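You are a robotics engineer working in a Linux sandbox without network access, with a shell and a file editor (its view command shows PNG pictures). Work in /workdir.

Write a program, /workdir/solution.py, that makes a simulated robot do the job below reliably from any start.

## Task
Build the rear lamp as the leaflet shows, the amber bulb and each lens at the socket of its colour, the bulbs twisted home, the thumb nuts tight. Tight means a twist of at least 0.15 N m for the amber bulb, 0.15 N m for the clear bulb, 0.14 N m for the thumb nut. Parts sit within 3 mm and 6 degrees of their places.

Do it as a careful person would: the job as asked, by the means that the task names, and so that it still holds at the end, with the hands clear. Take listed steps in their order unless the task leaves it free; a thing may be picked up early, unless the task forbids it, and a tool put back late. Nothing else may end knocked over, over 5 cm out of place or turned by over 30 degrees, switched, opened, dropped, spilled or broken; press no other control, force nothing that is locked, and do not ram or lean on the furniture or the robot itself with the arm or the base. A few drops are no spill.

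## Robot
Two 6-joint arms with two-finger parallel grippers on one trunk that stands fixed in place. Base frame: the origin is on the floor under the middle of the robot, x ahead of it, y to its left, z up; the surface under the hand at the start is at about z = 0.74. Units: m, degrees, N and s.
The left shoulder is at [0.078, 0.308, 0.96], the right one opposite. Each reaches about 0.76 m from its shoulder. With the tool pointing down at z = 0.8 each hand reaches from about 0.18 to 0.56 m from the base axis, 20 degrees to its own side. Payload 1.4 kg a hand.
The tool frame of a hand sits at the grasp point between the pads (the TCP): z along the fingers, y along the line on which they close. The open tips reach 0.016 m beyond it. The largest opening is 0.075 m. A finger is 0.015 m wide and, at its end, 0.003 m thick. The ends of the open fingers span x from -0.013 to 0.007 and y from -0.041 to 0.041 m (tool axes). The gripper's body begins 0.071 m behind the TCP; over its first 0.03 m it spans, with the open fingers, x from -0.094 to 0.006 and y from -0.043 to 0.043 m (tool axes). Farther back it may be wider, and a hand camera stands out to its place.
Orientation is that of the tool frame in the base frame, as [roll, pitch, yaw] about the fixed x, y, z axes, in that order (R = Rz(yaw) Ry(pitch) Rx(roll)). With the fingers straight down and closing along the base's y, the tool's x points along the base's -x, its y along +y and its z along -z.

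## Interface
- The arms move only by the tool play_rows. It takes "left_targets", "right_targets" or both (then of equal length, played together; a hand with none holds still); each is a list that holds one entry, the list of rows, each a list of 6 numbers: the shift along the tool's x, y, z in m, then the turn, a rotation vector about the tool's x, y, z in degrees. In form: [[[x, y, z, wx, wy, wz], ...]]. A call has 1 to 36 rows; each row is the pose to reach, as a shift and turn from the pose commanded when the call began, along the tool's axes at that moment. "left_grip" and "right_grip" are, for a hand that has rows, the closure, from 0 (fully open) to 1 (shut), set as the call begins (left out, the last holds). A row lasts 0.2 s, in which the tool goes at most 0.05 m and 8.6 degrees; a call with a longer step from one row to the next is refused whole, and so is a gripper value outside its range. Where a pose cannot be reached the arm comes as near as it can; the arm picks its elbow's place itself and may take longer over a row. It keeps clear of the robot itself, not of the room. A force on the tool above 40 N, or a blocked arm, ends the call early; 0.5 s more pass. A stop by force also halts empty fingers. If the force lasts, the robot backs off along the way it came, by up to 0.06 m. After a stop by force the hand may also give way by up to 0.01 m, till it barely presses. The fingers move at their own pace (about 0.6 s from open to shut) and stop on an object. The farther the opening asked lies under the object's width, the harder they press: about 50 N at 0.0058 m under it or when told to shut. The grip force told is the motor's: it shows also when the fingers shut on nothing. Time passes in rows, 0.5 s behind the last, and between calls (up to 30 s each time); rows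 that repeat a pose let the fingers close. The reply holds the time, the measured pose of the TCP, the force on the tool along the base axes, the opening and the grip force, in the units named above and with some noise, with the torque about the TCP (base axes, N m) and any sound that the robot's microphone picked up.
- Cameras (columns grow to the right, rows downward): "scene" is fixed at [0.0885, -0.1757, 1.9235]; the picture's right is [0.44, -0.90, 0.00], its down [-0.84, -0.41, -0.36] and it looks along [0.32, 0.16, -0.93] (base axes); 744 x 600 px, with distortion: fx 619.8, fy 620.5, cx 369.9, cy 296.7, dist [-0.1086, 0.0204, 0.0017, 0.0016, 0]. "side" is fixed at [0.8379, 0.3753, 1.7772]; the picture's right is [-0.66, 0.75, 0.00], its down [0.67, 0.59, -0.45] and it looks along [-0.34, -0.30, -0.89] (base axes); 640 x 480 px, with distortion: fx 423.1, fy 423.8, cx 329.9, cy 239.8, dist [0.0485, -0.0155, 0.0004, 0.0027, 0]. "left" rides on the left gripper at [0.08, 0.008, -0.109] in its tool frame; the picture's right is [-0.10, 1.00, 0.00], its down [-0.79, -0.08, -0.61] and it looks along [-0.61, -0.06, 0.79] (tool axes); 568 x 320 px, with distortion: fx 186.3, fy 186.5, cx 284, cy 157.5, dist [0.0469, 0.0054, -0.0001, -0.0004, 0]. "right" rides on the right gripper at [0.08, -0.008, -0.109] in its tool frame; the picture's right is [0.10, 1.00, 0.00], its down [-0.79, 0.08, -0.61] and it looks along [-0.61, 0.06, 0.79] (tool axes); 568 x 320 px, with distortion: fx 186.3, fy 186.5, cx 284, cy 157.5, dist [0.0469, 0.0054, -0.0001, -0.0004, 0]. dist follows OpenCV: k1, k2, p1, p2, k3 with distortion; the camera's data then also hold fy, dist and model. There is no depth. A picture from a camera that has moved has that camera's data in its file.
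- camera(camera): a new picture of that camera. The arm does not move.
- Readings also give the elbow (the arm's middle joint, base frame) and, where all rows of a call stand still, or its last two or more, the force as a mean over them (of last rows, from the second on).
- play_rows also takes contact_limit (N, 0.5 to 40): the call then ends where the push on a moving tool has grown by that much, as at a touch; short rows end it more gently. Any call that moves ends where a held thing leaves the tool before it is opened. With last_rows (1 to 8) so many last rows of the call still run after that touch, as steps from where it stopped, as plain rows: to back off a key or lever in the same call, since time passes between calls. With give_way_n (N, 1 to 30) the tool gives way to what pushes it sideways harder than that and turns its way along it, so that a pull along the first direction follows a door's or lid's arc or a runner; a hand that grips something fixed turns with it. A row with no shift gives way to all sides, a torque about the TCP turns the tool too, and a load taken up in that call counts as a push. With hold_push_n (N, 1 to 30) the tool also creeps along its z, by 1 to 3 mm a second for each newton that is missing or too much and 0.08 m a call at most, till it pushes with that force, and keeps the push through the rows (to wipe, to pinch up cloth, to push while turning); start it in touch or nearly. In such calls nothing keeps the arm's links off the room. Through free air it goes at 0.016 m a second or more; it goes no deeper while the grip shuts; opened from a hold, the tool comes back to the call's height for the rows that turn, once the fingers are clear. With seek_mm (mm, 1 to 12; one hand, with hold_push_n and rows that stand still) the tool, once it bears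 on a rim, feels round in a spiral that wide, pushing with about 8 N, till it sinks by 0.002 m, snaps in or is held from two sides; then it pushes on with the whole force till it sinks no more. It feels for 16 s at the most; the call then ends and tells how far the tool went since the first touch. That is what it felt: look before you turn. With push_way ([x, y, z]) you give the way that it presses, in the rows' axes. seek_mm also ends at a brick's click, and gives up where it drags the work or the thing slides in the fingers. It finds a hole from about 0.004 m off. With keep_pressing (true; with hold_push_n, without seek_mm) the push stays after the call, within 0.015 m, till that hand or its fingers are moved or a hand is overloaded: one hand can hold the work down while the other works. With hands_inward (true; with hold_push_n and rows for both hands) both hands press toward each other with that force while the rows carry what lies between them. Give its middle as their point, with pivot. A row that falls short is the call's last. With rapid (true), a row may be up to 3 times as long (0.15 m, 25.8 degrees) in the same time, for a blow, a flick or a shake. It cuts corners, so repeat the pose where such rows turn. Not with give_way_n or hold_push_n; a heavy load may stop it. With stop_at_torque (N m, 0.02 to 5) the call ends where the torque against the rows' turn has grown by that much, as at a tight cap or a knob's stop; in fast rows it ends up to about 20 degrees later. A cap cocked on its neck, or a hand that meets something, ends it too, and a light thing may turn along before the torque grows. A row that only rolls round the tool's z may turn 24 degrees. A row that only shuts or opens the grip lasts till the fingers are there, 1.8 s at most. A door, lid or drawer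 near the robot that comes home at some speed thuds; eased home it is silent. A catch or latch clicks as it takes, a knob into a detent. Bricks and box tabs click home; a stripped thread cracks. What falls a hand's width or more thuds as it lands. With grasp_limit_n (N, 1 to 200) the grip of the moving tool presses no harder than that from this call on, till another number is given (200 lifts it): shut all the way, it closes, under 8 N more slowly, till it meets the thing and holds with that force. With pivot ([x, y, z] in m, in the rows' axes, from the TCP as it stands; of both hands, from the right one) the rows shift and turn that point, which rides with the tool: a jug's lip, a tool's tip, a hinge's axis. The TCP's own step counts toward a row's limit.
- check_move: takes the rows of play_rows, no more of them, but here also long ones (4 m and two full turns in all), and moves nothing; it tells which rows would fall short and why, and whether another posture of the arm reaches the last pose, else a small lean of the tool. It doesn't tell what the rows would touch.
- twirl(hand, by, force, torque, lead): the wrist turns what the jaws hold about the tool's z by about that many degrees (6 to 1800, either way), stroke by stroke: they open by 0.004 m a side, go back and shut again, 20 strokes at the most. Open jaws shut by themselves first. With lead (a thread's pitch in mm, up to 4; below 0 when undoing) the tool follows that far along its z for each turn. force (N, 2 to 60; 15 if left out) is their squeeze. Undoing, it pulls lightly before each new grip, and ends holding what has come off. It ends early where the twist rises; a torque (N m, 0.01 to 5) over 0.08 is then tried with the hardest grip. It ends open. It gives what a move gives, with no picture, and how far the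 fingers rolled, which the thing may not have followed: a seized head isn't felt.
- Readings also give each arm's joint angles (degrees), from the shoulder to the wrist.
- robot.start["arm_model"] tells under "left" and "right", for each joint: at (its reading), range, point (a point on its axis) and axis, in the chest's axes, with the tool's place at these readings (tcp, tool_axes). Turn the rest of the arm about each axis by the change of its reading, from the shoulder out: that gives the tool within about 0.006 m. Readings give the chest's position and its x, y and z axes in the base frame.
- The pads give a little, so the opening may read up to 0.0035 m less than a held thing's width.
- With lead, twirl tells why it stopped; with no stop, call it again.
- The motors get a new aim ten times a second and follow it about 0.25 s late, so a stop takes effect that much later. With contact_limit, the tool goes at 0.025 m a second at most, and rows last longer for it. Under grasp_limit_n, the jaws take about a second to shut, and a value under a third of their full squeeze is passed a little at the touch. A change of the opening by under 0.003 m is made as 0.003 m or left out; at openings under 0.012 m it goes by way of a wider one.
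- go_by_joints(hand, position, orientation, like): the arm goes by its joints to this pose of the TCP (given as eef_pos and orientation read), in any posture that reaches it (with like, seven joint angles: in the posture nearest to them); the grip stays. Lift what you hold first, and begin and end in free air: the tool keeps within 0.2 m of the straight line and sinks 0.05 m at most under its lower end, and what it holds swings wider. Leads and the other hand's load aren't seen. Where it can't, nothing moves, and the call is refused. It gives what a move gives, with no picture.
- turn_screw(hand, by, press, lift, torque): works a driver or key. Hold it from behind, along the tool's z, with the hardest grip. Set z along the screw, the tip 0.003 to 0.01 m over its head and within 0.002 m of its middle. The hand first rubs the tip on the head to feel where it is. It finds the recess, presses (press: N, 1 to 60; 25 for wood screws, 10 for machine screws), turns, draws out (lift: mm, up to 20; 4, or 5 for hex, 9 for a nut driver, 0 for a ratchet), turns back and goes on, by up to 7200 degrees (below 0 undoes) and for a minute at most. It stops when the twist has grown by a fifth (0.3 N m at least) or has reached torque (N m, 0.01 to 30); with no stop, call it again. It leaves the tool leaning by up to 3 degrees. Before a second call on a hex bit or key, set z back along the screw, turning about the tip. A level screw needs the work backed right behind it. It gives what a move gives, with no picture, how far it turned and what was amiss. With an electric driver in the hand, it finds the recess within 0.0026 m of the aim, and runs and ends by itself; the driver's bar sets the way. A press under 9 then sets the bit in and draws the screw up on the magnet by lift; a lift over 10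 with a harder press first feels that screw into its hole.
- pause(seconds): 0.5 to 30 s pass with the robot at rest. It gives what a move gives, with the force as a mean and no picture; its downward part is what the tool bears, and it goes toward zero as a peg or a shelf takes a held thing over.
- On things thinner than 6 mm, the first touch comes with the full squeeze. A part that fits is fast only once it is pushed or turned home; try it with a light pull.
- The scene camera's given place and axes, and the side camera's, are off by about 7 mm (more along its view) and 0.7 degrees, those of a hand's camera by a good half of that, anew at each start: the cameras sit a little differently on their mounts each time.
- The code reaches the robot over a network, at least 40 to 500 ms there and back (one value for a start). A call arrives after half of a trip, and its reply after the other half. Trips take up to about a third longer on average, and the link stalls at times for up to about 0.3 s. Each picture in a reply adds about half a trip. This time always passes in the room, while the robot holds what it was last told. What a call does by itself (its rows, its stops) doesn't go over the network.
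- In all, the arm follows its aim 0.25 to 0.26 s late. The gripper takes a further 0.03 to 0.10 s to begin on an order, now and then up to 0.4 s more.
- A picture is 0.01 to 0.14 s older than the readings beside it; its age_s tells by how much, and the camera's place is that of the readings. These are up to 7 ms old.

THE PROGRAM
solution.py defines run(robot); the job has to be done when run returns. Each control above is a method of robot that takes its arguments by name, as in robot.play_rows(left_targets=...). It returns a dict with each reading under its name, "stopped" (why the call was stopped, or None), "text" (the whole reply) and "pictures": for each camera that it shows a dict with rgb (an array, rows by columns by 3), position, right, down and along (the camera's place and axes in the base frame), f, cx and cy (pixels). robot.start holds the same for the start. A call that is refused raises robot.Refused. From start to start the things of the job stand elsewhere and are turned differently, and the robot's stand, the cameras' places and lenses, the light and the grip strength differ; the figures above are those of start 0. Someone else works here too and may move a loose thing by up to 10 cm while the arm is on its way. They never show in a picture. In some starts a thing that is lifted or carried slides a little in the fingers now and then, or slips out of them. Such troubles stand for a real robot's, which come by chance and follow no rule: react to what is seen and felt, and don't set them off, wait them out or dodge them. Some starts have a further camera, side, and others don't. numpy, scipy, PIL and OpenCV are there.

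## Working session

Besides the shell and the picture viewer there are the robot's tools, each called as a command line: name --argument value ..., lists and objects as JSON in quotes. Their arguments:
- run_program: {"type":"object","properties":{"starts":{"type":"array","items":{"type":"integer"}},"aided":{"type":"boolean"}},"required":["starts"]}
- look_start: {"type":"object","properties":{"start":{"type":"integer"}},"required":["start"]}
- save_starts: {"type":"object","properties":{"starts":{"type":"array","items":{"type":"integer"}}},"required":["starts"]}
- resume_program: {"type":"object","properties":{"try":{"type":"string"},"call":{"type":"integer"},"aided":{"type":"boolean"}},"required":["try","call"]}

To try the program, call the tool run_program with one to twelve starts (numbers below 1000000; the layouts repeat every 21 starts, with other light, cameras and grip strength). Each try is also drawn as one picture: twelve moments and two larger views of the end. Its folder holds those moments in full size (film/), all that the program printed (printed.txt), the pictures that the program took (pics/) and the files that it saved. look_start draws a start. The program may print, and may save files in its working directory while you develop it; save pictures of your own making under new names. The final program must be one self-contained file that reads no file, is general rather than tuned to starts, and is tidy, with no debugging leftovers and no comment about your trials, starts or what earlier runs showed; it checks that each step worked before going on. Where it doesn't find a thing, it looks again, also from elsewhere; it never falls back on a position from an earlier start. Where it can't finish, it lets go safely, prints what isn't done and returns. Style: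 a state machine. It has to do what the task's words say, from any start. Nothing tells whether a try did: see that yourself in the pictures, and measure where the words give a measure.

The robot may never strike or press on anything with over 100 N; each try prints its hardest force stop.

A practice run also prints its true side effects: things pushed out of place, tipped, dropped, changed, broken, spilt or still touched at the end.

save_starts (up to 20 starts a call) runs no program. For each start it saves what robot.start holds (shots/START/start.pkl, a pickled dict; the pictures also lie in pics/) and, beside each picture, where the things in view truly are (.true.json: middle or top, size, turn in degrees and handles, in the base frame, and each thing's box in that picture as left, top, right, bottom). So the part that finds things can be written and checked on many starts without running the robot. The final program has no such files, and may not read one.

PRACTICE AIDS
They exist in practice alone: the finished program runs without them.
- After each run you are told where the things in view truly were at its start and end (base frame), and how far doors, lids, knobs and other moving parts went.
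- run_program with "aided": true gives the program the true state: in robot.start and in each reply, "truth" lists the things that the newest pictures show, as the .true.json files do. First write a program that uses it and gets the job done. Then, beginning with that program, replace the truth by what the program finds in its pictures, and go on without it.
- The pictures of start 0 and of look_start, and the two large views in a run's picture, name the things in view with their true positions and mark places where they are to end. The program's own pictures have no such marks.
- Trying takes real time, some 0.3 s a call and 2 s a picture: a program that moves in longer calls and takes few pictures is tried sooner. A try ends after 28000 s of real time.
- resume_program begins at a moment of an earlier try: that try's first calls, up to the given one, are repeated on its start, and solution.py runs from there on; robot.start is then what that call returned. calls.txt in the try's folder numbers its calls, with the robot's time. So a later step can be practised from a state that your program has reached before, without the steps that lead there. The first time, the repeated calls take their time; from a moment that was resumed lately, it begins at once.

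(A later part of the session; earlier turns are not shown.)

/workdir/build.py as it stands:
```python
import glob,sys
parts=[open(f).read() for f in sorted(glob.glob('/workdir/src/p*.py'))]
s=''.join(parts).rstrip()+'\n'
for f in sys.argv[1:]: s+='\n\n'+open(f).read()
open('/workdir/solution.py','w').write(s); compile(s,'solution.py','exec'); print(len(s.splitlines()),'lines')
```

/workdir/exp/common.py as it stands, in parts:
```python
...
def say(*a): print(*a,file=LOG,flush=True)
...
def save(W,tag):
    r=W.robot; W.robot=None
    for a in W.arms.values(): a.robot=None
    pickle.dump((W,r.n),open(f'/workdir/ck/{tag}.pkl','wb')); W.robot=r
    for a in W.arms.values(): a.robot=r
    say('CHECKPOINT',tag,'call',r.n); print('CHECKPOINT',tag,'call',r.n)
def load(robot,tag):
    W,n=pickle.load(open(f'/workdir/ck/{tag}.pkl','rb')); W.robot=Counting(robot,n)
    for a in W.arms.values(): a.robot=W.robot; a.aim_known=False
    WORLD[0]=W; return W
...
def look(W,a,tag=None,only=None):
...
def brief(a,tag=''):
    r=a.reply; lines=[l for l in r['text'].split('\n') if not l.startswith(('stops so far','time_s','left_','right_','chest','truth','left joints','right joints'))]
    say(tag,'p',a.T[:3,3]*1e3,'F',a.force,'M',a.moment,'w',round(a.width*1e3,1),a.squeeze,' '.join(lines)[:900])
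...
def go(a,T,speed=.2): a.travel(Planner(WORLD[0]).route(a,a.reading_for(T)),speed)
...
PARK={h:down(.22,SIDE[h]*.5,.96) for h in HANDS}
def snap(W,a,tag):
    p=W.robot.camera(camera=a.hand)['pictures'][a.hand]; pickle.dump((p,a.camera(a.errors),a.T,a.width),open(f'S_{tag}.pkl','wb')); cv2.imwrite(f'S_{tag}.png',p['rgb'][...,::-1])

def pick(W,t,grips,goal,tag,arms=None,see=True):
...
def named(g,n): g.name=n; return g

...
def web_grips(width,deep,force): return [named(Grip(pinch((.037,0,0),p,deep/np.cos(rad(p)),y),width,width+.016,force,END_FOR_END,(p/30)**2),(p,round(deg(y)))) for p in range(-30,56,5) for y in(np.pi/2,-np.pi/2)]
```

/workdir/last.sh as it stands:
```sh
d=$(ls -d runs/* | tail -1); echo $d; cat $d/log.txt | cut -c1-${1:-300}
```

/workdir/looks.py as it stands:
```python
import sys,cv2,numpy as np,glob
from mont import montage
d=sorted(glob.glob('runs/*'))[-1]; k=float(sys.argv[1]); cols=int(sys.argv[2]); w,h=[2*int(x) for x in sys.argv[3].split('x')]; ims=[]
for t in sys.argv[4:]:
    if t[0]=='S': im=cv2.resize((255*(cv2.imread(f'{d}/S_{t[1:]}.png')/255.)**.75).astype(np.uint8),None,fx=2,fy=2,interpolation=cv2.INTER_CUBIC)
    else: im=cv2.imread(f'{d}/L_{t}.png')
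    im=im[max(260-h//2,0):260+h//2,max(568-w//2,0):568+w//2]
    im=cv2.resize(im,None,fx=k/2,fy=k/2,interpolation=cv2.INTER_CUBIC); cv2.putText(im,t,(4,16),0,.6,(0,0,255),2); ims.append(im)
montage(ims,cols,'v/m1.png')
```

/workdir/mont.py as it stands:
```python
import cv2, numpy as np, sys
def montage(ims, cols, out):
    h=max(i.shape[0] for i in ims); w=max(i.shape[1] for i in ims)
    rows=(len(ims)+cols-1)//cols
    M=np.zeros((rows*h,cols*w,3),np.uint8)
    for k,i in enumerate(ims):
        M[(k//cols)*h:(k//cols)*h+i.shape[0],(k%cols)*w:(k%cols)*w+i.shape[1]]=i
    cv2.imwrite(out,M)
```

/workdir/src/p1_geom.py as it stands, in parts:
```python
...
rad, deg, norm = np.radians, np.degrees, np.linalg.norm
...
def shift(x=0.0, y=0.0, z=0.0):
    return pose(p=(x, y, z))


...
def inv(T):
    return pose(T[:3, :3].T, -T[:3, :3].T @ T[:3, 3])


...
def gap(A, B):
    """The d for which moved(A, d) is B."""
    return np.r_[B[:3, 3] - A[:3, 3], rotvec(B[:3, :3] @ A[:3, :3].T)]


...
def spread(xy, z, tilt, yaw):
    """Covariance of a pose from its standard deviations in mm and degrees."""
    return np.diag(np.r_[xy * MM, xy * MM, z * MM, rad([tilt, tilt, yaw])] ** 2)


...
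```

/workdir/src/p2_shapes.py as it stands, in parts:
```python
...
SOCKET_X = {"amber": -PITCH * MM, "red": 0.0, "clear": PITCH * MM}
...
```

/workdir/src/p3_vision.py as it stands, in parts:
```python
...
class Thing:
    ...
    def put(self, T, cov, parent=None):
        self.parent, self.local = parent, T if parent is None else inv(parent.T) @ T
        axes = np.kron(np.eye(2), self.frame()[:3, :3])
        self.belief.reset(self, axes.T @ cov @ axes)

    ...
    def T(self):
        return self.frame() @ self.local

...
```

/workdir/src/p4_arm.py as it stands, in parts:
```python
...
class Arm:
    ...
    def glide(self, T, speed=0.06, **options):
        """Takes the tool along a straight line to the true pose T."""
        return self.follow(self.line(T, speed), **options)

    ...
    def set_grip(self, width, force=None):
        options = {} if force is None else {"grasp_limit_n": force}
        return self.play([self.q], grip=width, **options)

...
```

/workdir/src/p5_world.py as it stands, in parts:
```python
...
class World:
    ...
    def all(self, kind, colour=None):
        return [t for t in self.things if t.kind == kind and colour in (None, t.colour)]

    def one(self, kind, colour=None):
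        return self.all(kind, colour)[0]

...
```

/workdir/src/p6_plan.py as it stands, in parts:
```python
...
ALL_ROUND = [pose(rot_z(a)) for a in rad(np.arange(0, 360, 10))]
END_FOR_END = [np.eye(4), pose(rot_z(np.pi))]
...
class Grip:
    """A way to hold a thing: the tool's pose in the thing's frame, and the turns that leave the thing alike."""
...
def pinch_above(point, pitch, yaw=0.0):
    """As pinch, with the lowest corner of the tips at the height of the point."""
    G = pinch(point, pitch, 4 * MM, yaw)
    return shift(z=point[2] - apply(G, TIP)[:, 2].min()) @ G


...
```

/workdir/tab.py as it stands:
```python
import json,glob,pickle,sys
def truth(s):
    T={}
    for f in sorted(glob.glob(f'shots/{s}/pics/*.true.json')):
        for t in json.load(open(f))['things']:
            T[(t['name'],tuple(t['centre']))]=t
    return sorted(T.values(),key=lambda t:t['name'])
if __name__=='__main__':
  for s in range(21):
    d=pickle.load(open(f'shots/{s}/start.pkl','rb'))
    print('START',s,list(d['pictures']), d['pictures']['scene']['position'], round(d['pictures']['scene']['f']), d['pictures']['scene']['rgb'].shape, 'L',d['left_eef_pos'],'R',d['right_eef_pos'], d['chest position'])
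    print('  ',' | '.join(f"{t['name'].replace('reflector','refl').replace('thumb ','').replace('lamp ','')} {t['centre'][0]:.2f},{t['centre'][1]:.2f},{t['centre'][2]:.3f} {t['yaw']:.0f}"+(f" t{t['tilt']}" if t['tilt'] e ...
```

View /workdir/v/m1.png

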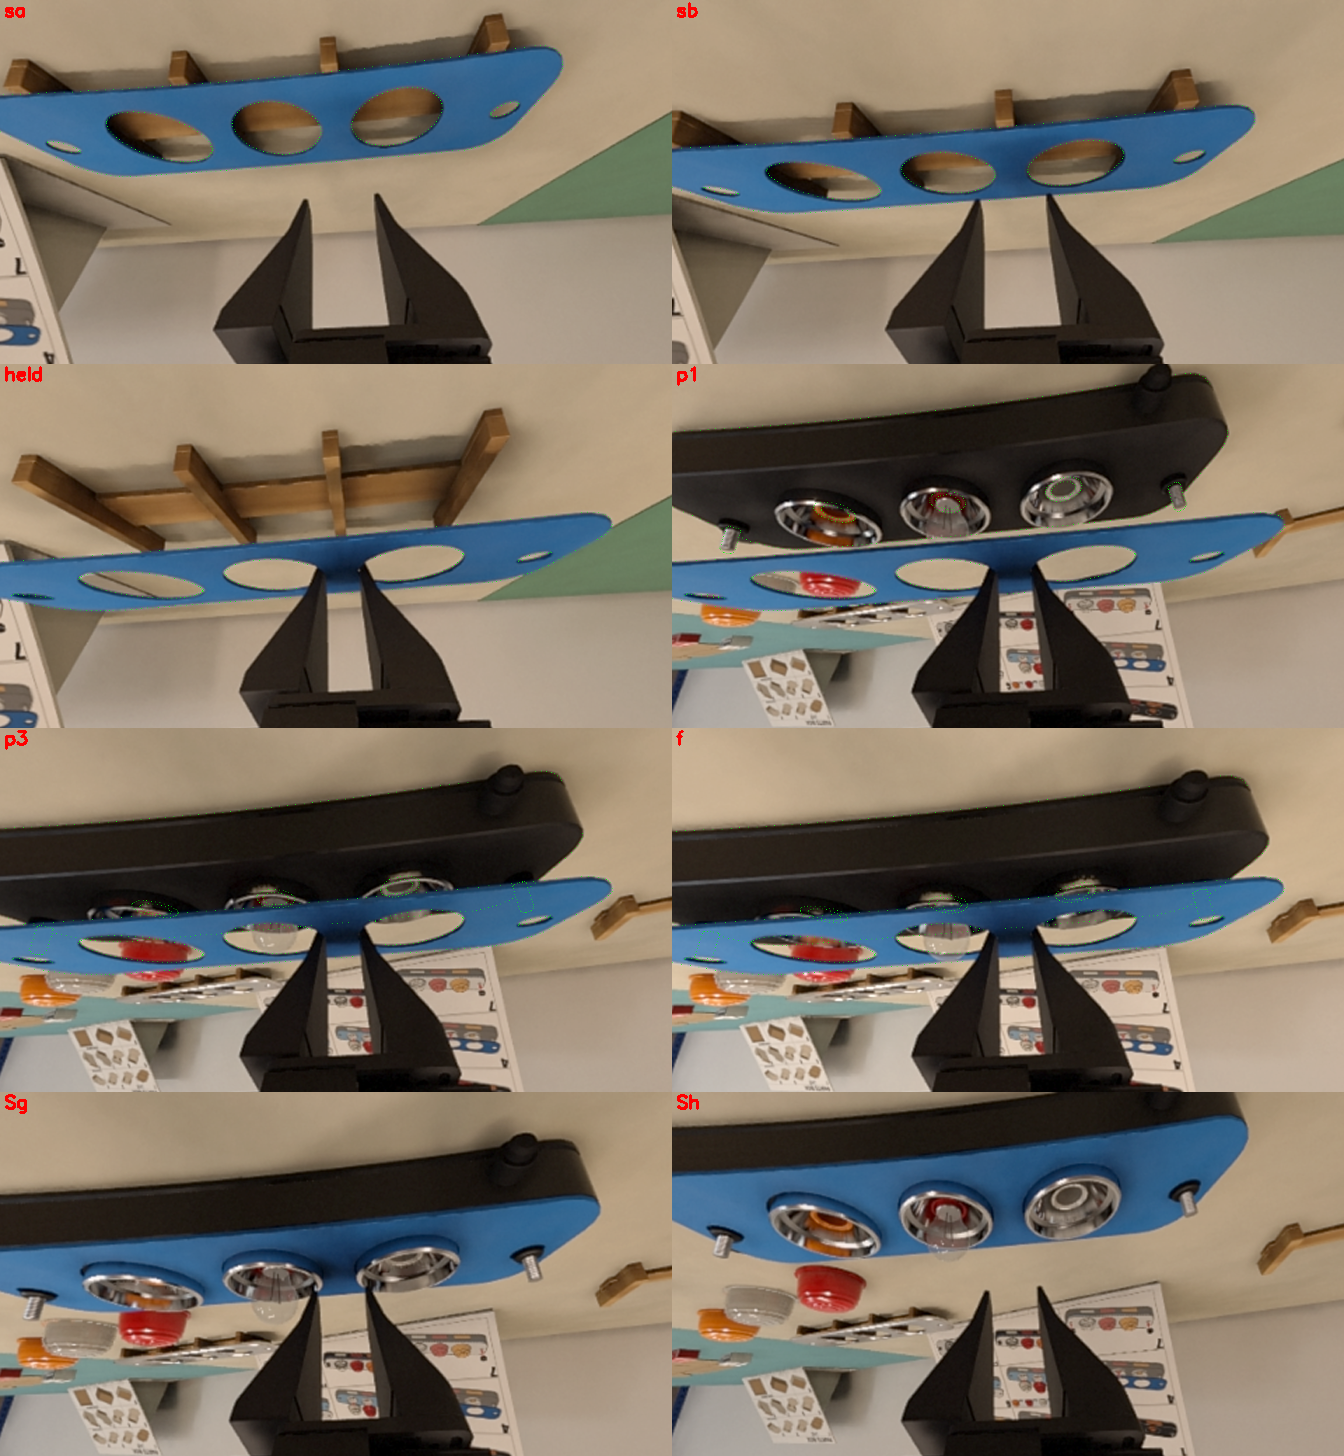

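View /workdir/runs/020_start0/film.png

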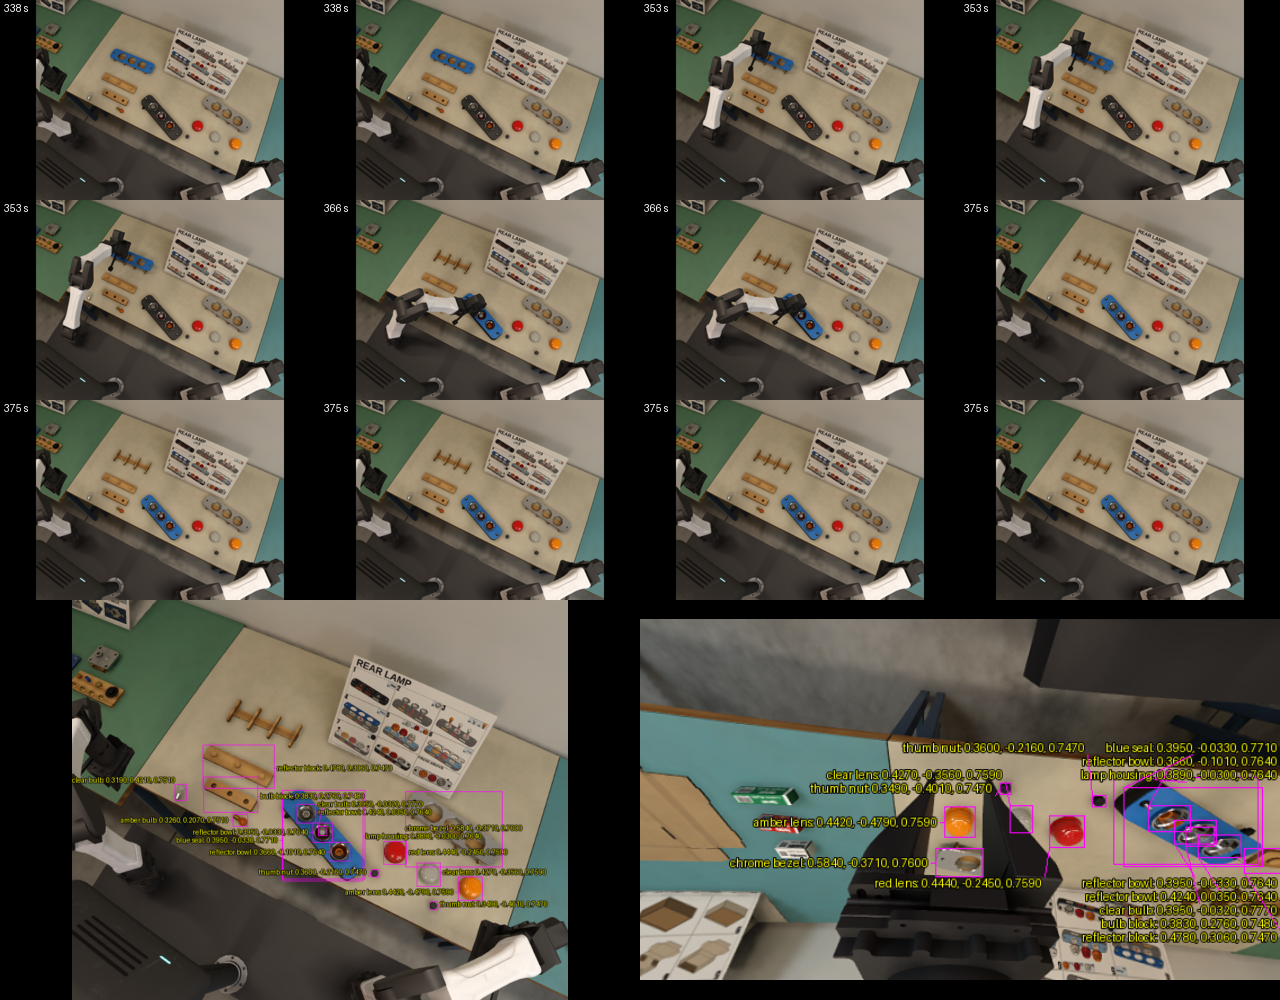

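```bash
cd /workdir; ls runs/020_start0 runs/020_start0/film; python3 -c "
import tab
for t in tab.truth(0): print(t)" | cut -c1-250
```

```text
runs/020_start0:
L_f.png
L_held.png
L_p1.png
L_p2.png
L_p3.png
L_sa.png
L_sb.png
S_g.pkl
S_g.png
S_h.pkl
S_h.png
S_sa.pkl
S_sa.png
S_sb.pkl
S_sb.png
S_sc.pkl
S_sc.png
calls.txt
film
film.png
log.txt
pics
printed.txt
solution.py

runs/020_start0/film:
00_338s.png
01_338s.png
02_353s.png
03_353s.png
04_353s.png
05_366s.png
06_366s.png
07_375s.png
08_375s.png
09_375s.png
10_375s.png
11_375s.png
{'name': 'amber bulb', 'centre': [0.326, 0.207, 0.751], 'size': [0.026, 0.026, 0.05], 'yaw': 19.0, 'tilt': 82, 'foot_top_z': [0.731, 0.77], 'box': [403, 241, 419, 258]}
{'name': 'amber lens', 'centre': [0.442, -0.479, 0.759], 'size': [0.066, 0.066, 0.038], 'yaw': 168.0, 'tilt': 0, 'foot_top_z': [0.74, 0.778], 'box': [199, 130, 221, 152]}
{'name': 'blue seal', 'centre': [0.65, 0.306, 0.758], 'size': [0.306, 0.08, 0.002], 'yaw': -89.0, 'tilt': 0, 'foot_top_z': [0.757, 0.759], 'box': [306, 316, 423, 424]}
{'name': 'bulb block', 'centre': [0.383, 0.276, 0.748], 'size': [0.17, 0.04, 0.016], 'yaw': -90.0, 'tilt': 0, 'foot_top_z': [0.74, 0.756], 'box': [389, 255, 451, 307]}
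{'name': 'chrome bezel', 'centre': [0.584, -0.371, 0.76], 'size': [0.306, 0.08, 0.006], 'yaw': -100.0, 'tilt': 0, 'foot_top_z': [0.757, 0.763], 'box': [161, 149, 233, 229]}
{'name': 'clear bulb', 'centre': [0.314, 0.299, 0.751], 'size': [0.026, 0.026, 0.05], 'yaw': 114.0, 'tilt': 82, 'foot_top_z': [0.731, 0.77], 'box': [434, 260, 450, 275]}
{'name': 'clear bulb', 'centre': [0.319, 0.421, 0.751], 'size': [0.026, 0.026, 0.05], 'yaw': 124.0, 'tilt': 82, 'foot_top_z': [0.731, 0.77], 'box': [474, 290, 488, 308]}
{'name': 'clear lens', 'centre': [0.427, -0.356, 0.759], 'size': [0.066, 0.066, 0.038], 'yaw': -78.0, 'tilt': 0, 'foot_top_z': [0.74, 0.778], 'box': [230, 149, 252, 171]}
{'name': 'lamp housing', 'centre': [0.462, -0.117, 0.764], 'size': [0.306, 0.094, 0.049], 'yaw': 173.0, 'tilt': 0, 'foot_top_z': [0.74, 0.789], 'box': [240, 175, 337, 255]}
{'name': 'red lens', 'centre': [0.444, -0.245, 0.759], 'size': [0.066, 0.066, 0.038], 'yaw': 2.0, 'tilt': 0, 'foot_top_z': [0.74, 0.778], 'box': [251, 173, 274, 195]}
{'name': 'reflector block', 'centre': [0.478, 0.306, 0.747], 'size': [0.236, 0.05, 0.014], 'yaw': -90.0, 'tilt': 0, 'foot_top_z': [0.74, 0.754], 'box': [363, 279, 451, 355]}
{'name': 'reflector bowl', 'centre': [0.479, 0.098, 0.756], 'size': [0.054, 0.054, 0.032], 'yaw': -64.0, 'tilt': 0, 'foot_top_z': [0.74, 0.772], 'box': [332, 250, 354, 271]}
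{'name': 'reflector bowl', 'centre': [0.584, 0.096, 0.756], 'size': [0.054, 0.054, 0.032], 'yaw': 13.0, 'tilt': 0, 'foot_top_z': [0.74, 0.772], 'box': [305, 278, 326, 300]}
{'name': 'reflector bowl', 'centre': [0.579, -0.001, 0.756], 'size': [0.054, 0.054, 0.032], 'yaw': -159.0, 'tilt': 0, 'foot_top_z': [0.74, 0.772], 'box': [278, 254, 300, 274]}
{'name': 'thumb nut', 'centre': [0.36, -0.216, 0.747], 'size': [0.02, 0.019, 0.014], 'yaw': -160.0, 'tilt': 0, 'foot_top_z': [0.74, 0.754], 'box': [286, 168, 293, 176]}
{'name': 'thumb nut', 'centre': [0.349, -0.401, 0.747], 'size': [0.02, 0.019, 0.014], 'yaw': 122.0, 'tilt': 0, 'foot_top_z': [0.74, 0.754], 'box': [246, 134, 253, 141]}
```

```bash
cd /workdir; cat > exp/x8.py <<'E'
def lens_grips(): return [named(Grip(pinch_above((0,0,.011),p),.057,.073,15,ALL_ROUND,(p/30)**2),p) for p in range(-20,56,5)]
def run(robot):
    W=load(robot,'seal0'); L,R=W.arms['left'],W.arms['right']; H=W.one('housing'); S=W.one('seal'); S.put(H.T@shift(0,0,.030),spread(.5,.3,.1,.1),H)
    for c in('clear','red','amber'):
        t=W.one('lens',c); x=SOCKET_X[c]
        a,g,s1=pick(W,t,lens_grips(),H.T@shift(x,0,.032),c[0],[R])
        look(W,a,c[0]+'held',[t]); say('in hand',gap(inv(g.tool),t.local)*[1e3,1e3,1e3,57,57,57])
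        def target(z): return H.T@shift(x,0,z)@s1@inv(t.local)
        go(a,target(.085),.1); look(W,a,c[0]+'p1',[H,S,t]); a.glide(target(.052),.03); look(W,a,c[0]+'p2',[H,S,t])
        for z in(.044,.038,.034,.030):
            a.glide(target(z),.03); brief(a,f'z{z} err {gap(target(z),a.T)[:3]*1e3}')
        look(W,a,c[0]+'f',[H,S,t]); say(gap(H.T@shift(x)@s1,t.T)*[1e3,1e3,1e3,57,57,57]); truth(W,c+' lens','housing'); a.set_grip(.07); a.held=None; a.glide(shift(z=.04)@a.T); t.put(H.T@shift(x,0,.032),spread(1,3,1,1),H); look(W,a,c[0]+'h',[H,S,t])
    go(a,PARK[a.hand]); truth(W,'lens','housing','seal')
    save(W,'lens0')
    t=W.one('bezel')
    a,g,s1=pick(W,t,web_grips(.0136,.005,40),H.T@shift(0,0,.075),'z',[R])
    look(W,a,'held',[t]); say('in hand',gap(inv(g.tool),t.local)*[1e3,1e3,1e3,57,57,57]); truth(W,'bezel')
    def target(z): return H.T@shift(0,0,z)@s1@inv(t.local)
    go(a,target(.1),.1); look(W,a,'p1',[H,S,t]); a.glide(target(.08),.03); look(W,a,'p2',[H,S,t]); say('q',deg(a.q))
    save(W,'bezelover0')
E
python3 build.py exp/common.py exp/x8.py
```

```text
1113 lines
```

resume_program --try "020_start0" --call 283 --aided true

```text
start 0: the program ran to its end; ended at 498 s after 100 calls; force stops 0; side effects: lamp bezel is still touched; picture: runs/021_start0/film.png
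truly, at the start (base frame, m): lamp housing middle [0.462, -0.117, 0.764], turned 173.0 degrees; reflector bowl middle [0.479, 0.098, 0.756], turned -64.0 degrees; amber lens middle [0.442, -0.479, 0.759], turned 168.0 degrees; reflector bowl middle [0.584, 0.096, 0.756], turned 13.0 degrees; red lens middle [0.444, -0.245, 0.759], turned 2.0 degrees; reflector bowl middle [0.579, -0.001, 0.756], turned -159.0 degrees; clear lens middle [0.427, -0.356, 0.759], turned -78.0 degrees; blue seal middle [0.65, 0.306, 0.758], turned -89.0 degrees; chrome bezel middle [0.584, -0.371, 0.76], turned -100.0 degrees; amber bulb middle [0.326, 0.207, 0.751], turned 19.0 degrees; clear bulb middle [0.314, 0.299, 0.751], turned 114.0 degrees; clear bulb middle [0.319, 0.421, 0.751], turned 124.0 degrees; thumb nut middle [0.36, -0.216, 0.747], turned -160.0 degrees; thumb nut middle [0.349, -0.401, 0.747], turned 122.0 degrees; bulb block middle [0.383, 0.276, 0.748], turned -90.0 degrees; reflector block middle [0.478, 0.306, 0.747], turned -90.0 degrees
truly, at the end (base frame, m): lamp housing middle [0.389, -0.03, 0.764], turned 66.0 degrees; reflector bowl middle [0.366, -0.101, 0.764], turned -109.0 degrees; amber lens middle [0.366, -0.1, 0.791], turned -116.0 degrees; reflector bowl middle [0.396, -0.033, 0.764], turned -42.0 degrees; red lens middle [0.396, -0.033, 0.791], turned 38.0 degrees; reflector bowl middle [0.426, 0.035, 0.764], turned -175.0 degrees; clear lens middle [0.426, 0.035, 0.791], turned -32.0 degrees; blue seal middle [0.395, -0.033, 0.771], turned -114.0 degrees; chrome bezel middle [0.394, -0.036, 0.824], turned -114.0 degrees; amber bulb middle [0.326, 0.207, 0.751], turned 19.0 degrees; clear bulb middle [0.395, -0.032, 0.777], turned 1.0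 degrees; clear bulb middle [0.319, 0.421, 0.751], turned 124.0 degrees; thumb nut middle [0.36, -0.216, 0.747], turned -160.0 degrees; thumb nut middle [0.349, -0.401, 0.747], turned 122.0 degrees; bulb block middle [0.383, 0.276, 0.748], turned -90.0 degrees; bezel rest middle [0.584, -0.371, 0.748], turned -100.0 degrees
CHECKPOINT lens0 call 365
CHECKPOINT bezelover0 call 383
```

```bash
cd /workdir; sh last.sh 260; python3 looks.py 1.4 3 320x220 cb cheld cp2 cf ch rp2 rf ah zb held p1 p2
```

```text
runs/021_start0
ways [(np.float64(0.7), 'r', 10), (np.float64(0.8), 'r', 0), (np.float64(0.9), 'r', 5), (np.float64(0.9), 'r', -5), (np.float64(0.9), 'r', 15), (np.float64(1.0), 'r', -10), (np.float64(1.1), 'r', 20), (np.float64(1.1), 'r', -15)]
look ca red lens 0.83/141 [-0.79  0.48 -0.5 ] | amber lens 0.85/128 [ 0.74 -0.76  0.86] | clear lens 0.76/146 [ 0.11  0.35 -0.1 ] | nut 0.80/35 [-0.41 -0.84 -0.79] | nut 0.94/43 [ 0.01  0.24 -0.12]
look cb clear lens 0.75/153 [-0.06 -0.34  0.22]
at [0.3  1.32 0.47] p [ 425.46 -354.98  768.52] F [0.9 0.6 2.7] M [ 0.06  0.03 -0.09] w 72.6 0.1 
grip p [ 425.8  -355.03  768.4 ] F [-0.4  0.5 -1. ] M [ 0.02 -0.02  0.01] w 58.4 13.8 
lifted p [ 424.12 -354.84  815.02] F [-0.4 -0.2 -3.6] M [-0.02 -0.04  0.02] w 58.4 13.6 
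look cheld clear lens 0.92/100 [0.63 1.28 1.61]
in hand [-0.01 -0.14 -0.86 -0.6   3.59  0.45]
look cp1 housing 1.00/42 [-0.39  0.65  0.19] | seal 0.84/163 [-0.88 -0.89  0.14] | clear lens 0.81/102 [-0.51 -0.18 -0.06]
look cp2 housing 0.92/103 [ 0.34 -0.48  1.53] | seal 0.79/172 [-0.29  0.65 -0.45] | clear lens 0.84/103 [-0.13 -0.05  0.04]
z0.044 err [-1.68 -3.02 -2.85] p [420.9   31.83 808.45] F [-5.4 -6.2 -1. ] M [0.05 0.01 0.01] w 58.4 12.8 
z0.038 err [ 0.6  -0.97  1.63] p [423.17  33.88 806.92] F [-4.7 -6.4  0.5] M [-0.03  0.08  0.03] w 58.1 13.3 
z0.034 err [ 1.38 -0.26  1.32] p [423.95  34.59 802.62] F [0.9 0.5 1.9] M [-0.02  0.03  0.02] w 58.4 12.7 
z0.03 err [ 1.32 -0.11  2.65] p [423.89  34.73 799.95] F [2.2 0.3 4.4] M [0.06 0.15 0.01] w 58.1 13.1 
look cf housing 0.86/111 [ 0.29 -0.21  0.83] | seal 0.95/149 [ 0.04  0.12 -0.47] | clear lens 0.89/103 [-0.05 -0.08 -0.12]
[ 1.1   0.11 32.12  0.46 -0.63 -0.18]
   truth lamp housing [0.389, -0.03, 0.764] 66.0 t0 | clear lens [0.426, 0.035, 0.792] -32.0 t1
look ch housing 0.88/123 [-0.39  0.09  0.48] | seal 0.91/180 [ 0.28  0.37 -0.1 ] | clear lens 0.78/143 [0.74 0.52 0.38]
ways [(np.float64(0.6), 'r', 0), (np.float64(0.6), 'r', 5), (np.float64(0.7), 'r', 10), (np.float64(0.7), 'r', -5), (np.float64(0.8), 'r', -10), (np.float64(0.9), 'r', 15), (np.float64(1.0), 'r', -15), (np.float64(1.1), 'r', 20)]
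look ra housing 0.78/156 [ 0.2  -0.91 -0.49] | bezel 0.82/186 [-0.99 -0.26 -1.29] | seal 0.71/292 [ 0.42 -0.85 -1.11] | red lens 0.87/150 [-0.44  0.02 -0.08] | clear bulb 0.75/43 [-0.21 -0.07 -0.01] | nut 0.92/50 [-0.08  0.58  0.22]
look rb red lens 0.85/170 [ 0.91 -0.44  0.34]
at [1.74 1.3  0.39] p [ 445.79 -243.11  767.53] F [-0.4  0.2  1.2] M [-0.01  0.03  0.03] w 73.3 0.1 
grip p [ 445.79 -243.1   767.53] F [2.2 0.  0.3] M [-0.01  0.01  0.04] w 64.7 0.1 
lifted p [ 443.78 -243.35  814.84] F [-0.4 -0.1 -2.5] M [-0.01 -0.04  0.03] w 58.1 11.5 
look rheld red lens 0.89/114 [ 0.6   1.09 -0.29]
in hand [ 1.47 -0.04  0.6   1.34 -0.31  0.09]
look rp1 housing 0.94/142 [-0.66  1.    1.59] | seal 0.91/193 [ 0.78  0.5  -0.3 ] | red lens 0.74/118 [0.06 0.   0.19]
look rp2 housing 0.94/115 [-0.35  0.04  0.56] | seal 0.84/178 [ 0.32 -0.22 -0.28] | red lens 0.87/117 [-0.    0.05 -0.03]
z0.044 err [ 1.19 -0.27 -0.65] p [398.02 -31.7  811.43] F [ 1.8 -0.4  2. ] M [0.04 0.06 0.04] w 58.1 11.6 
z0.038 err [ 1.31 -0.21  0.02] p [398.14 -31.64 806.11] F [ 0.  -0.5  2.4] M [0.03 0.04 0.08] w 58.1 11.5 
z0.034 err [ 0.18 -1.21 -1.96] p [397.   -32.65 800.12] F [-3.3 -3.6  1.7] M [0.04 0.02 0.03] w 58.1 11.6 
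z0.03 err [ 1.11 -0.44  0.44] p [397.93 -31.88 798.53] F [1.6 1.2 1.2] M [0.   0.   0.02] w 58.1 11.9 
look rf housing 0.98/130 [ 0.11 -0.11  0.58] | seal 0.91/152 [ 0.27 -0.15 -0.08] | red lens 0.77/116 [0.17 0.06 0.19]
[ 1.   -0.09 30.12  0.13  0.17 -0.15]
   truth lamp housing [0.389, -0.03, 0.764] 66.0 t0 | red lens [0.396, -0.033, 0.792] 38.0 t1 | red lens [0.396, -0.033, 0.792] 38.0 t0
look rh housing 0.90/136 [-0.41  0.2   0.48] | seal 0.99/186 [-0.01 -0.39  0.1 ] | red lens 0.84/160 [ 0.88 -0.25 -1.39]
ways [(np.float64(0.6), 'r', 0), (np.float64(0.6), 'r', 5), (np.float64(0.7), 'r', -5), (np.float64(0.7), 'r', 10), (np.float64(0.8), 'r', -10), (np.float64(0.9), 'r', 15), (np.float64(1.0), 'r', -15), (np.float64(1.1), 'r', 20)]
look aa bezel 0.86/244 [-0.38  0.19 -0.5 ] | amber lens 0.88/146 [ 0.48  0.8  -0.19]
look ab amber lens 0.88/169 [ 0.8  -0.35  0.38]
at [-0.34 -1.86  1.27] p [ 442.09 -481.07  768.36] F [-0.8 -0.4  2.2] M [0.   0.05 0.04] w 73.3 0.2 
grip p [ 442.09 -481.07  768.36] F [-1.6  0.1  0.1] M [-0.02 -0.03 -0.01] w 58.4 9.4 
lifted p [ 440.54 -480.52  815.68] F [ 0.5  0.3 -2.5] M [-0.01 -0.01  0.  ] w 58.1 13.4 
look aheld amber lens 0.79/120 [-1.17 -1.48 -0.74]
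in hand [ 0.93  0.08  1.88  0.25 -0.55 -0.18]
look ap1 housing 0.93/180 [0.59 0.53 1.72] | seal 0.95/233 [ 0.25  0.15 -0.23] | amber lens 0.62/124 [0.07 0.03 0.  ]
look ap2 housing 0.91/168 [-1.02 -0.65  0.52] | seal 0.87/235 [ 0.05 -0.02 -0.15] | amber lens 0.75/123 [ 0.05  0.08 -0.  ]
z0.044 err [ 1.   -0.06  0.95] p [366.44 -98.51 814.73] F [-0.4 -1.4  2.8] M [0.02 0.03 0.  ] w 58.1 13.6 
z0.038 err [0.68 0.04 0.16] p [366.12 -98.42 807.94] F [-0.1  0.2  2.3] M [0.02 0.08 0.02] w 58.1 13.5 
z0.034 err [1.42 0.57 0.95] p [366.86 -97.9  804.72] F [ 0.1 -0.1  1.9] M [-0.03  0.03  0.01] w 58.1 13.3 
z0.03 err [ 0.64 -0.04  0.47] p [366.08 -98.52 800.25] F [-0.2 -0.1  2.2] M [0.08 0.04 0.01] w 58.1 13.4 
look af housing 0.92/177 [-0.41 -0.53  0.36] | seal 0.93/206 [ 0.07 -0.08 -0.37] | amber lens 0.86/124 [0.07 0.31 0.8 ]
[ 0.9   0.71 31.06  0.4  -0.69 -0.14]
   truth lamp housing [0.389, -0.03, 0.764] 66.0 t0 | amber lens [0.365, -0.1, 0.793] -116.0 t3
look ah housing 0.94/191 [-0.19  0.14  0.26] | seal 1.00/228 [ 0.1   0.02 -0.09] | amber lens 0.80/158 [ 0.19  0.1  -0.13]
   truth lamp housing [0.389, -0.03, 0.764] 66.0 t0 | amber lens [0.366, -0.1, 0.791] -116.0 t0 | red lens [0.396, -0.033, 0.791] 38.0 t0 | clear lens [0.426, 0.035, 0.791] -32.0 t0 | blue seal [0.395, -0.033, 0.771] -114.0 t0
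CHECKPOINT lens0 call 365
ways [(np.float64(0.8), 'r', (10, 90)), (np.float64(1.0), 'r', (15, -90)), (np.float64(1.0), 'r', (15, 90)), (np.float64(1.1), 'r', (10, -90)), (np.float64(1.4), 'r', (20, -90)), (np.float64(1.4), 'r', (20, 90)), (np.float64(1.9), 'r', (25, -90)), (np.float64(
look za bezel 0.79/558 [ 2.31 -0.45 -1.32]
look zb bezel 0.69/490 [ 0.23 -0.29  1.04]
at [-0.87  1.55 -0.8 ] p [ 573.77 -405.34  766.17] F [-0.7  0.6  1.8] M [-0.04  0.04 -0.02] w 31.4 0.2 
grip p [ 572.99 -405.18  765.07] F [-7.9  1.6  0.6] M [-0.03 -0.04  0.  ] w 15.2 35.2 
lifted p [ 571.62 -404.95  810.26] F [ 1.4  0.3 -3.1] M [-0.03 -0.05 -0.02] w 15.2 35.3 
look held bezel 0.93/364 [ 0.41  1.32 -0.08]
in hand [-2.36 -0.06 -1.46  0.1   0.14  0.22]
   truth chrome bezel [0.581, -0.369, 0.804] -101.0 t1 | bezel rest [0.584, -0.371, 0.748] -100.0 t0
look p1 housing 0.96/228 [-0.7   0.4   1.74] | seal 0.95/260 [-0.02 -0.   -0.93] | bezel 0.91/362 [ 0.08  0.02 -0.02]
look p2 housing 0.97/198 [0.32 0.58 0.98] | seal 0.98/228 [ 0.03  0.2  -0.3 ] | bezel 0.87/365 [0.06 0.01 0.02]
q [36.76 32.01 96.45 44.52  9.89 56.21]
CHECKPOINT bezelover0 call 383
```

View /workdir/v/m1.png

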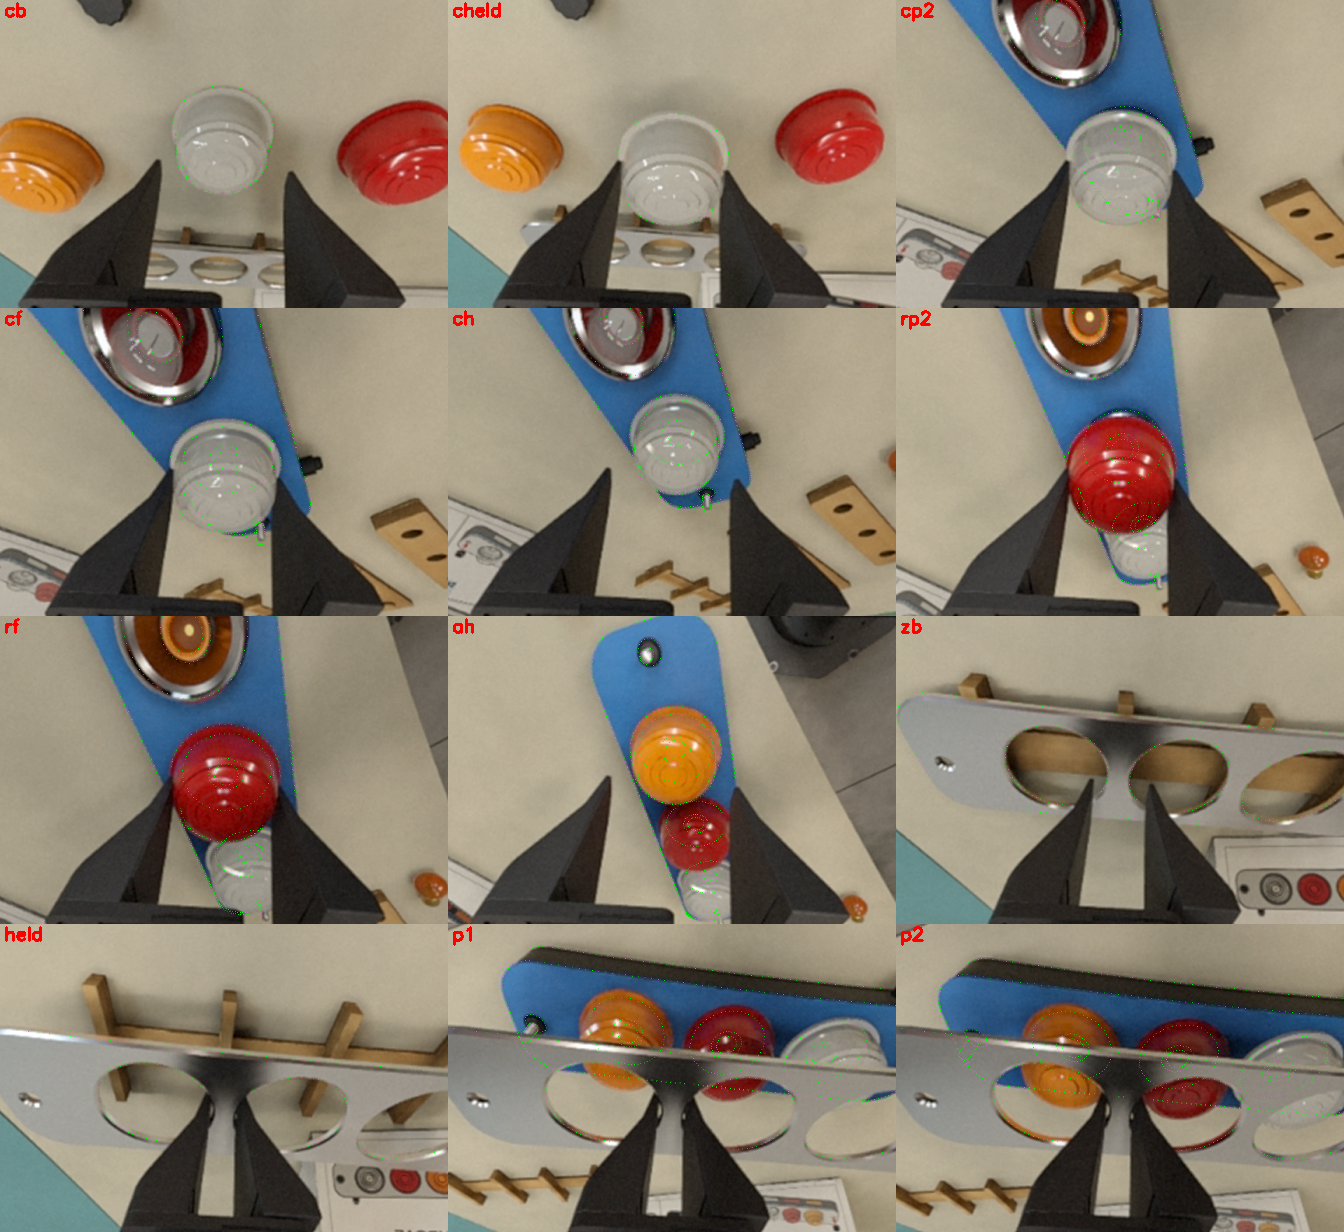

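```bash
cd /workdir; cat > exp/x9.py <<'E'
def nut_grips(): return [named(Grip(pinch_above((0,0,.004),p),.0195,.036,20,ALL_ROUND,(p/5)**2),p) for p in (0,)]
def run(robot):
    W=load(robot,'bezelover0'); L,R=W.arms['left'],W.arms['right']; H=W.one('housing'); S=W.one('seal'); t=W.one('bezel'); a=R
    s1=END_FOR_END[int(abs(gap(H.T,t.T)[5])>1.5)]
    def target(z): return H.T@shift(0,0,z)@s1@inv(t.local)
    for z in(.072,.068,.065):
        a.glide(target(z),.03); brief(a,f'z{z} err {gap(target(z),a.T)[:3]*1e3}')
    look(W,a,'f',[H,S,t]); say(gap(H.T@s1,t.T)*[1e3,1e3,1e3,57,57,57]); truth(W,'bezel','housing'); a.set_grip(.019); brief(a,'open'); a.held=None; snap(W,a,'g'); a.glide(shift(z=.04)@a.T);  t.put(H.T@shift(0,0,.035)@s1,spread(1,3,1,1),H); look(W,a,'h',[H,t]); truth(W,'bezel','housing')
    Z=t; t=W.all('nut')[0]; x=-.138
    a,g,s1=pick(W,t,nut_grips(),H.T@shift(x,0,.047),'n',[R])
    look(W,a,'nheld',[t]); say('in hand',gap(inv(g.tool),t.local)*[1e3,1e3,1e3,57,57,57]); truth(W,'nut')
    def target(z): return H.T@shift(x,0,z)@s1@inv(t.local)
    go(a,target(.085),.1); look(W,a,'p1',[H,Z,t]); a.glide(target(.062),.03); look(W,a,'p2',[H,Z,t]); a.glide(target(.054),.03); look(W,a,'p3',[H,Z,t]); say('q',deg(a.q))
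    W.s1=s1; save(W,'nutover0')
    for z in(.051,.048,.045,.042,.039):
        a.glide(target(z),.03); brief(a,f'z{z} err {gap(target(z),a.T)[:3]*1e3}')
    truth(W,'nut'); look(W,a,'p4',[H,Z,t]); save(W,'nuton0')
E
python3 build.py exp/common.py exp/x9.py
```

```text
1110 lines
```

resume_program --try "021_start0" --call 383 --aided true

```text
start 0: the program ran to its end; ended at 537 s after 41 calls; force stops 0; side effects: lamp nut is still touched; picture: runs/022_start0/film.png
truly, at the start (base frame, m): lamp housing middle [0.462, -0.117, 0.764], turned 173.0 degrees; reflector bowl middle [0.479, 0.098, 0.756], turned -64.0 degrees; amber lens middle [0.442, -0.479, 0.759], turned 168.0 degrees; reflector bowl middle [0.584, 0.096, 0.756], turned 13.0 degrees; red lens middle [0.444, -0.245, 0.759], turned 2.0 degrees; reflector bowl middle [0.579, -0.001, 0.756], turned -159.0 degrees; clear lens middle [0.427, -0.356, 0.759], turned -78.0 degrees; blue seal middle [0.65, 0.306, 0.758], turned -89.0 degrees; chrome bezel middle [0.584, -0.371, 0.76], turned -100.0 degrees; amber bulb middle [0.326, 0.207, 0.751], turned 19.0 degrees; clear bulb middle [0.314, 0.299, 0.751], turned 114.0 degrees; clear bulb middle [0.319, 0.421, 0.751], turned 124.0 degrees; thumb nut middle [0.36, -0.216, 0.747], turned -160.0 degrees; thumb nut middle [0.349, -0.401, 0.747], turned 122.0 degrees; bulb block middle [0.383, 0.276, 0.748], turned -90.0 degrees; reflector block middle [0.478, 0.306, 0.747], turned -90.0 degrees
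truly, at the end (base frame, m): lamp housing middle [0.389, -0.03, 0.764], turned 66.0 degrees; reflector bowl middle [0.366, -0.101, 0.764], turned -111.0 degrees; amber lens middle [0.365, -0.101, 0.791], turned -116.0 degrees; reflector bowl middle [0.396, -0.032, 0.764], turned -42.0 degrees; red lens middle [0.396, -0.032, 0.791], turned 38.0 degrees; reflector bowl middle [0.426, 0.035, 0.764], turned -175.0 degrees; clear lens middle [0.426, 0.035, 0.791], turned -32.0 degrees; blue seal middle [0.395, -0.033, 0.771], turned -114.0 degrees; chrome bezel middle [0.396, -0.033, 0.779], turned -114.0 degrees; amber bulb middle [0.326, 0.207, 0.751], turned 19.0 degrees; clear bulb middle [0.395, -0.032, 0.777], turned 1.0 degrees; clear bulb middle [0.319, 0.421, 0.751], turned 124.0 degrees; thumb nut middle [0.336, -0.16, 0.796], turned -105.0 degrees; thumb nut middle [0.349, -0.401, 0.747], turned 122.0 degrees; bezel rest middle [0.584, -0.371, 0.748], turned -100.0 degrees; bulb block middle [0.383, 0.276, 0.748], turned -90.0 degrees
CHECKPOINT nutover0 call 416
CHECKPOINT nuton0 call 424
```

```bash
cd /workdir; sh last.sh 260; python3 looks.py 2 3 220x160 f Sg h nb nheld p1 p2 p3 p4
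```

```text
runs/022_start0
z0.072 err [-2.37 -1.66 -0.96] p [374.13 -66.52 821.12] F [ 0.3 -0.2  1.3] M [-0.09  0.   -0.09] w 15.2 35.4 
z0.068 err [-2.8  -1.79 -0.64] p [373.7  -66.65 817.44] F [-4.7 -3.  -0.6] M [-0.08  0.   -0.06] w 15.2 35.0 
z0.065 err [-1.59 -0.69  0.99] p [374.91 -65.56 816.07] F [-0.5  0.2  1.3] M [-0.1   0.03  0.03] w 15.2 35.3 
look f housing 0.99/148 [-0.61 -0.28 -0.13] | seal 0.92/209 [-0.1  -0.23 -0.95] | bezel 0.87/365 [0.01 0.09 0.05]
[-1.11 -0.07 66.67 -0.2   0.22  0.15]
   truth lamp housing [0.389, -0.03, 0.764] 66.0 t0 | chrome bezel [0.393, -0.033, 0.812] -113.0 t0 | bezel rest [0.584, -0.371, 0.748] -100.0 t0
open p [375.18 -64.54 816.81] F [0.8 0.9 0.3] M [0.01 0.02 0.01] w 19.1 0.1 
look h housing 0.84/149 [0.79 0.23 0.15] | bezel 0.83/429 [ 0.6   0.14 -2.49]
   truth lamp housing [0.389, -0.03, 0.764] 66.0 t0 | chrome bezel [0.396, -0.033, 0.779] -114.0 t0 | bezel rest [0.584, -0.371, 0.748] -100.0 t0
ways [(np.float64(1.4), 'r', 0)]
look na amber lens 0.68/65 [-0.54 -0.74 -0.3 ] | nut 0.93/35 [-0.44  0.55 -0.92]
look nb nut 0.87/40 [ 0.74 -0.03 -0.09]
at [1.71 0.16 1.47] p [ 361.07 -216.03  761.07] F [0.3 1.3 2.7] M [-0.04  0.02  0.02] w 36.0 0.0 
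grip p [ 361.24 -216.01  761.06] F [0.2 0.2 0.4] M [ 0.01  0.03 -0.01] w 19.1 14.2 
lifted p [ 363.17 -215.37  810.74] F [ 0.4 -0.3 -2.4] M [ 0.   -0.03  0.  ] w 18.8 19.8 
look nheld nut 1.00/17 [ 2.14 -0.1  -1.1 ]
in hand [-0.31 -0.06  2.41  0.61 -0.2  -0.09]
   truth thumb nut [0.363, -0.215, 0.797] -161.0 t0 | thumb nut [0.349, -0.401, 0.747] 122.0 t0
look p1 housing 0.91/143 [-0.93  0.78  0.1 ] | bezel 0.80/298 [ 0.28 -0.68  0.21] | nut 1.00/17 [ 0.64  0.13 -1.02]
look p2 housing 0.91/147 [0.04 0.23 0.06] | bezel 0.82/264 [ 0.05 -0.    0.5 ] | nut 0.51/17 [ 0.12  0.08 -0.58]
look p3 housing 0.91/145 [-0.15  0.32  0.01] | bezel 0.85/261 [-0.18  0.01  0.28] | nut 0.67/18 [ 0.51  0.1  -0.76]
q [ 24.33  24.99 111.99  40.42   0.09  24.61]
CHECKPOINT nutover0 call 416
z0.051 err [ 1.44 -0.57  0.05] p [ 339.59 -159.68  816.58] F [ 0.8 -1.2  1.3] M [0.01 0.04 0.03] w 18.8 19.2 
z0.048 err [ 0.92 -0.22  1.03] p [ 339.06 -159.34  814.57] F [-0.2 -0.2  2.2] M [0.   0.03 0.06] w 18.8 19.1 
z0.045 err [ 0.02 -0.63  1.04] p [ 338.16 -159.76  811.58] F [-0.4 -0.4  2.8] M [0.03 0.01 0.05] w 18.8 19.3 
z0.042 err [-0.46 -0.85  1.05] p [ 337.69 -159.98  808.59] F [ 0.6 -0.9  2.8] M [0.06 0.05 0.07] w 18.8 18.6 
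z0.039 err [-0.44 -0.78  3.71] p [ 337.7  -159.92  808.25] F [-0.8 -2.5  3.4] M [0.03 0.08 0.06] w 18.8 19.3 
   truth thumb nut [0.336, -0.16, 0.796] -105.0 t0 | thumb nut [0.349, -0.401, 0.747] 122.0 t0
look p4 housing 0.93/139 [ 0.03 -0.08 -0.06] | bezel 0.90/244 [-0.32  0.06  0.27] | nut 0.40/18 [ 0.06  0.02 -0.47]
CHECKPOINT nuton0 call 424
```

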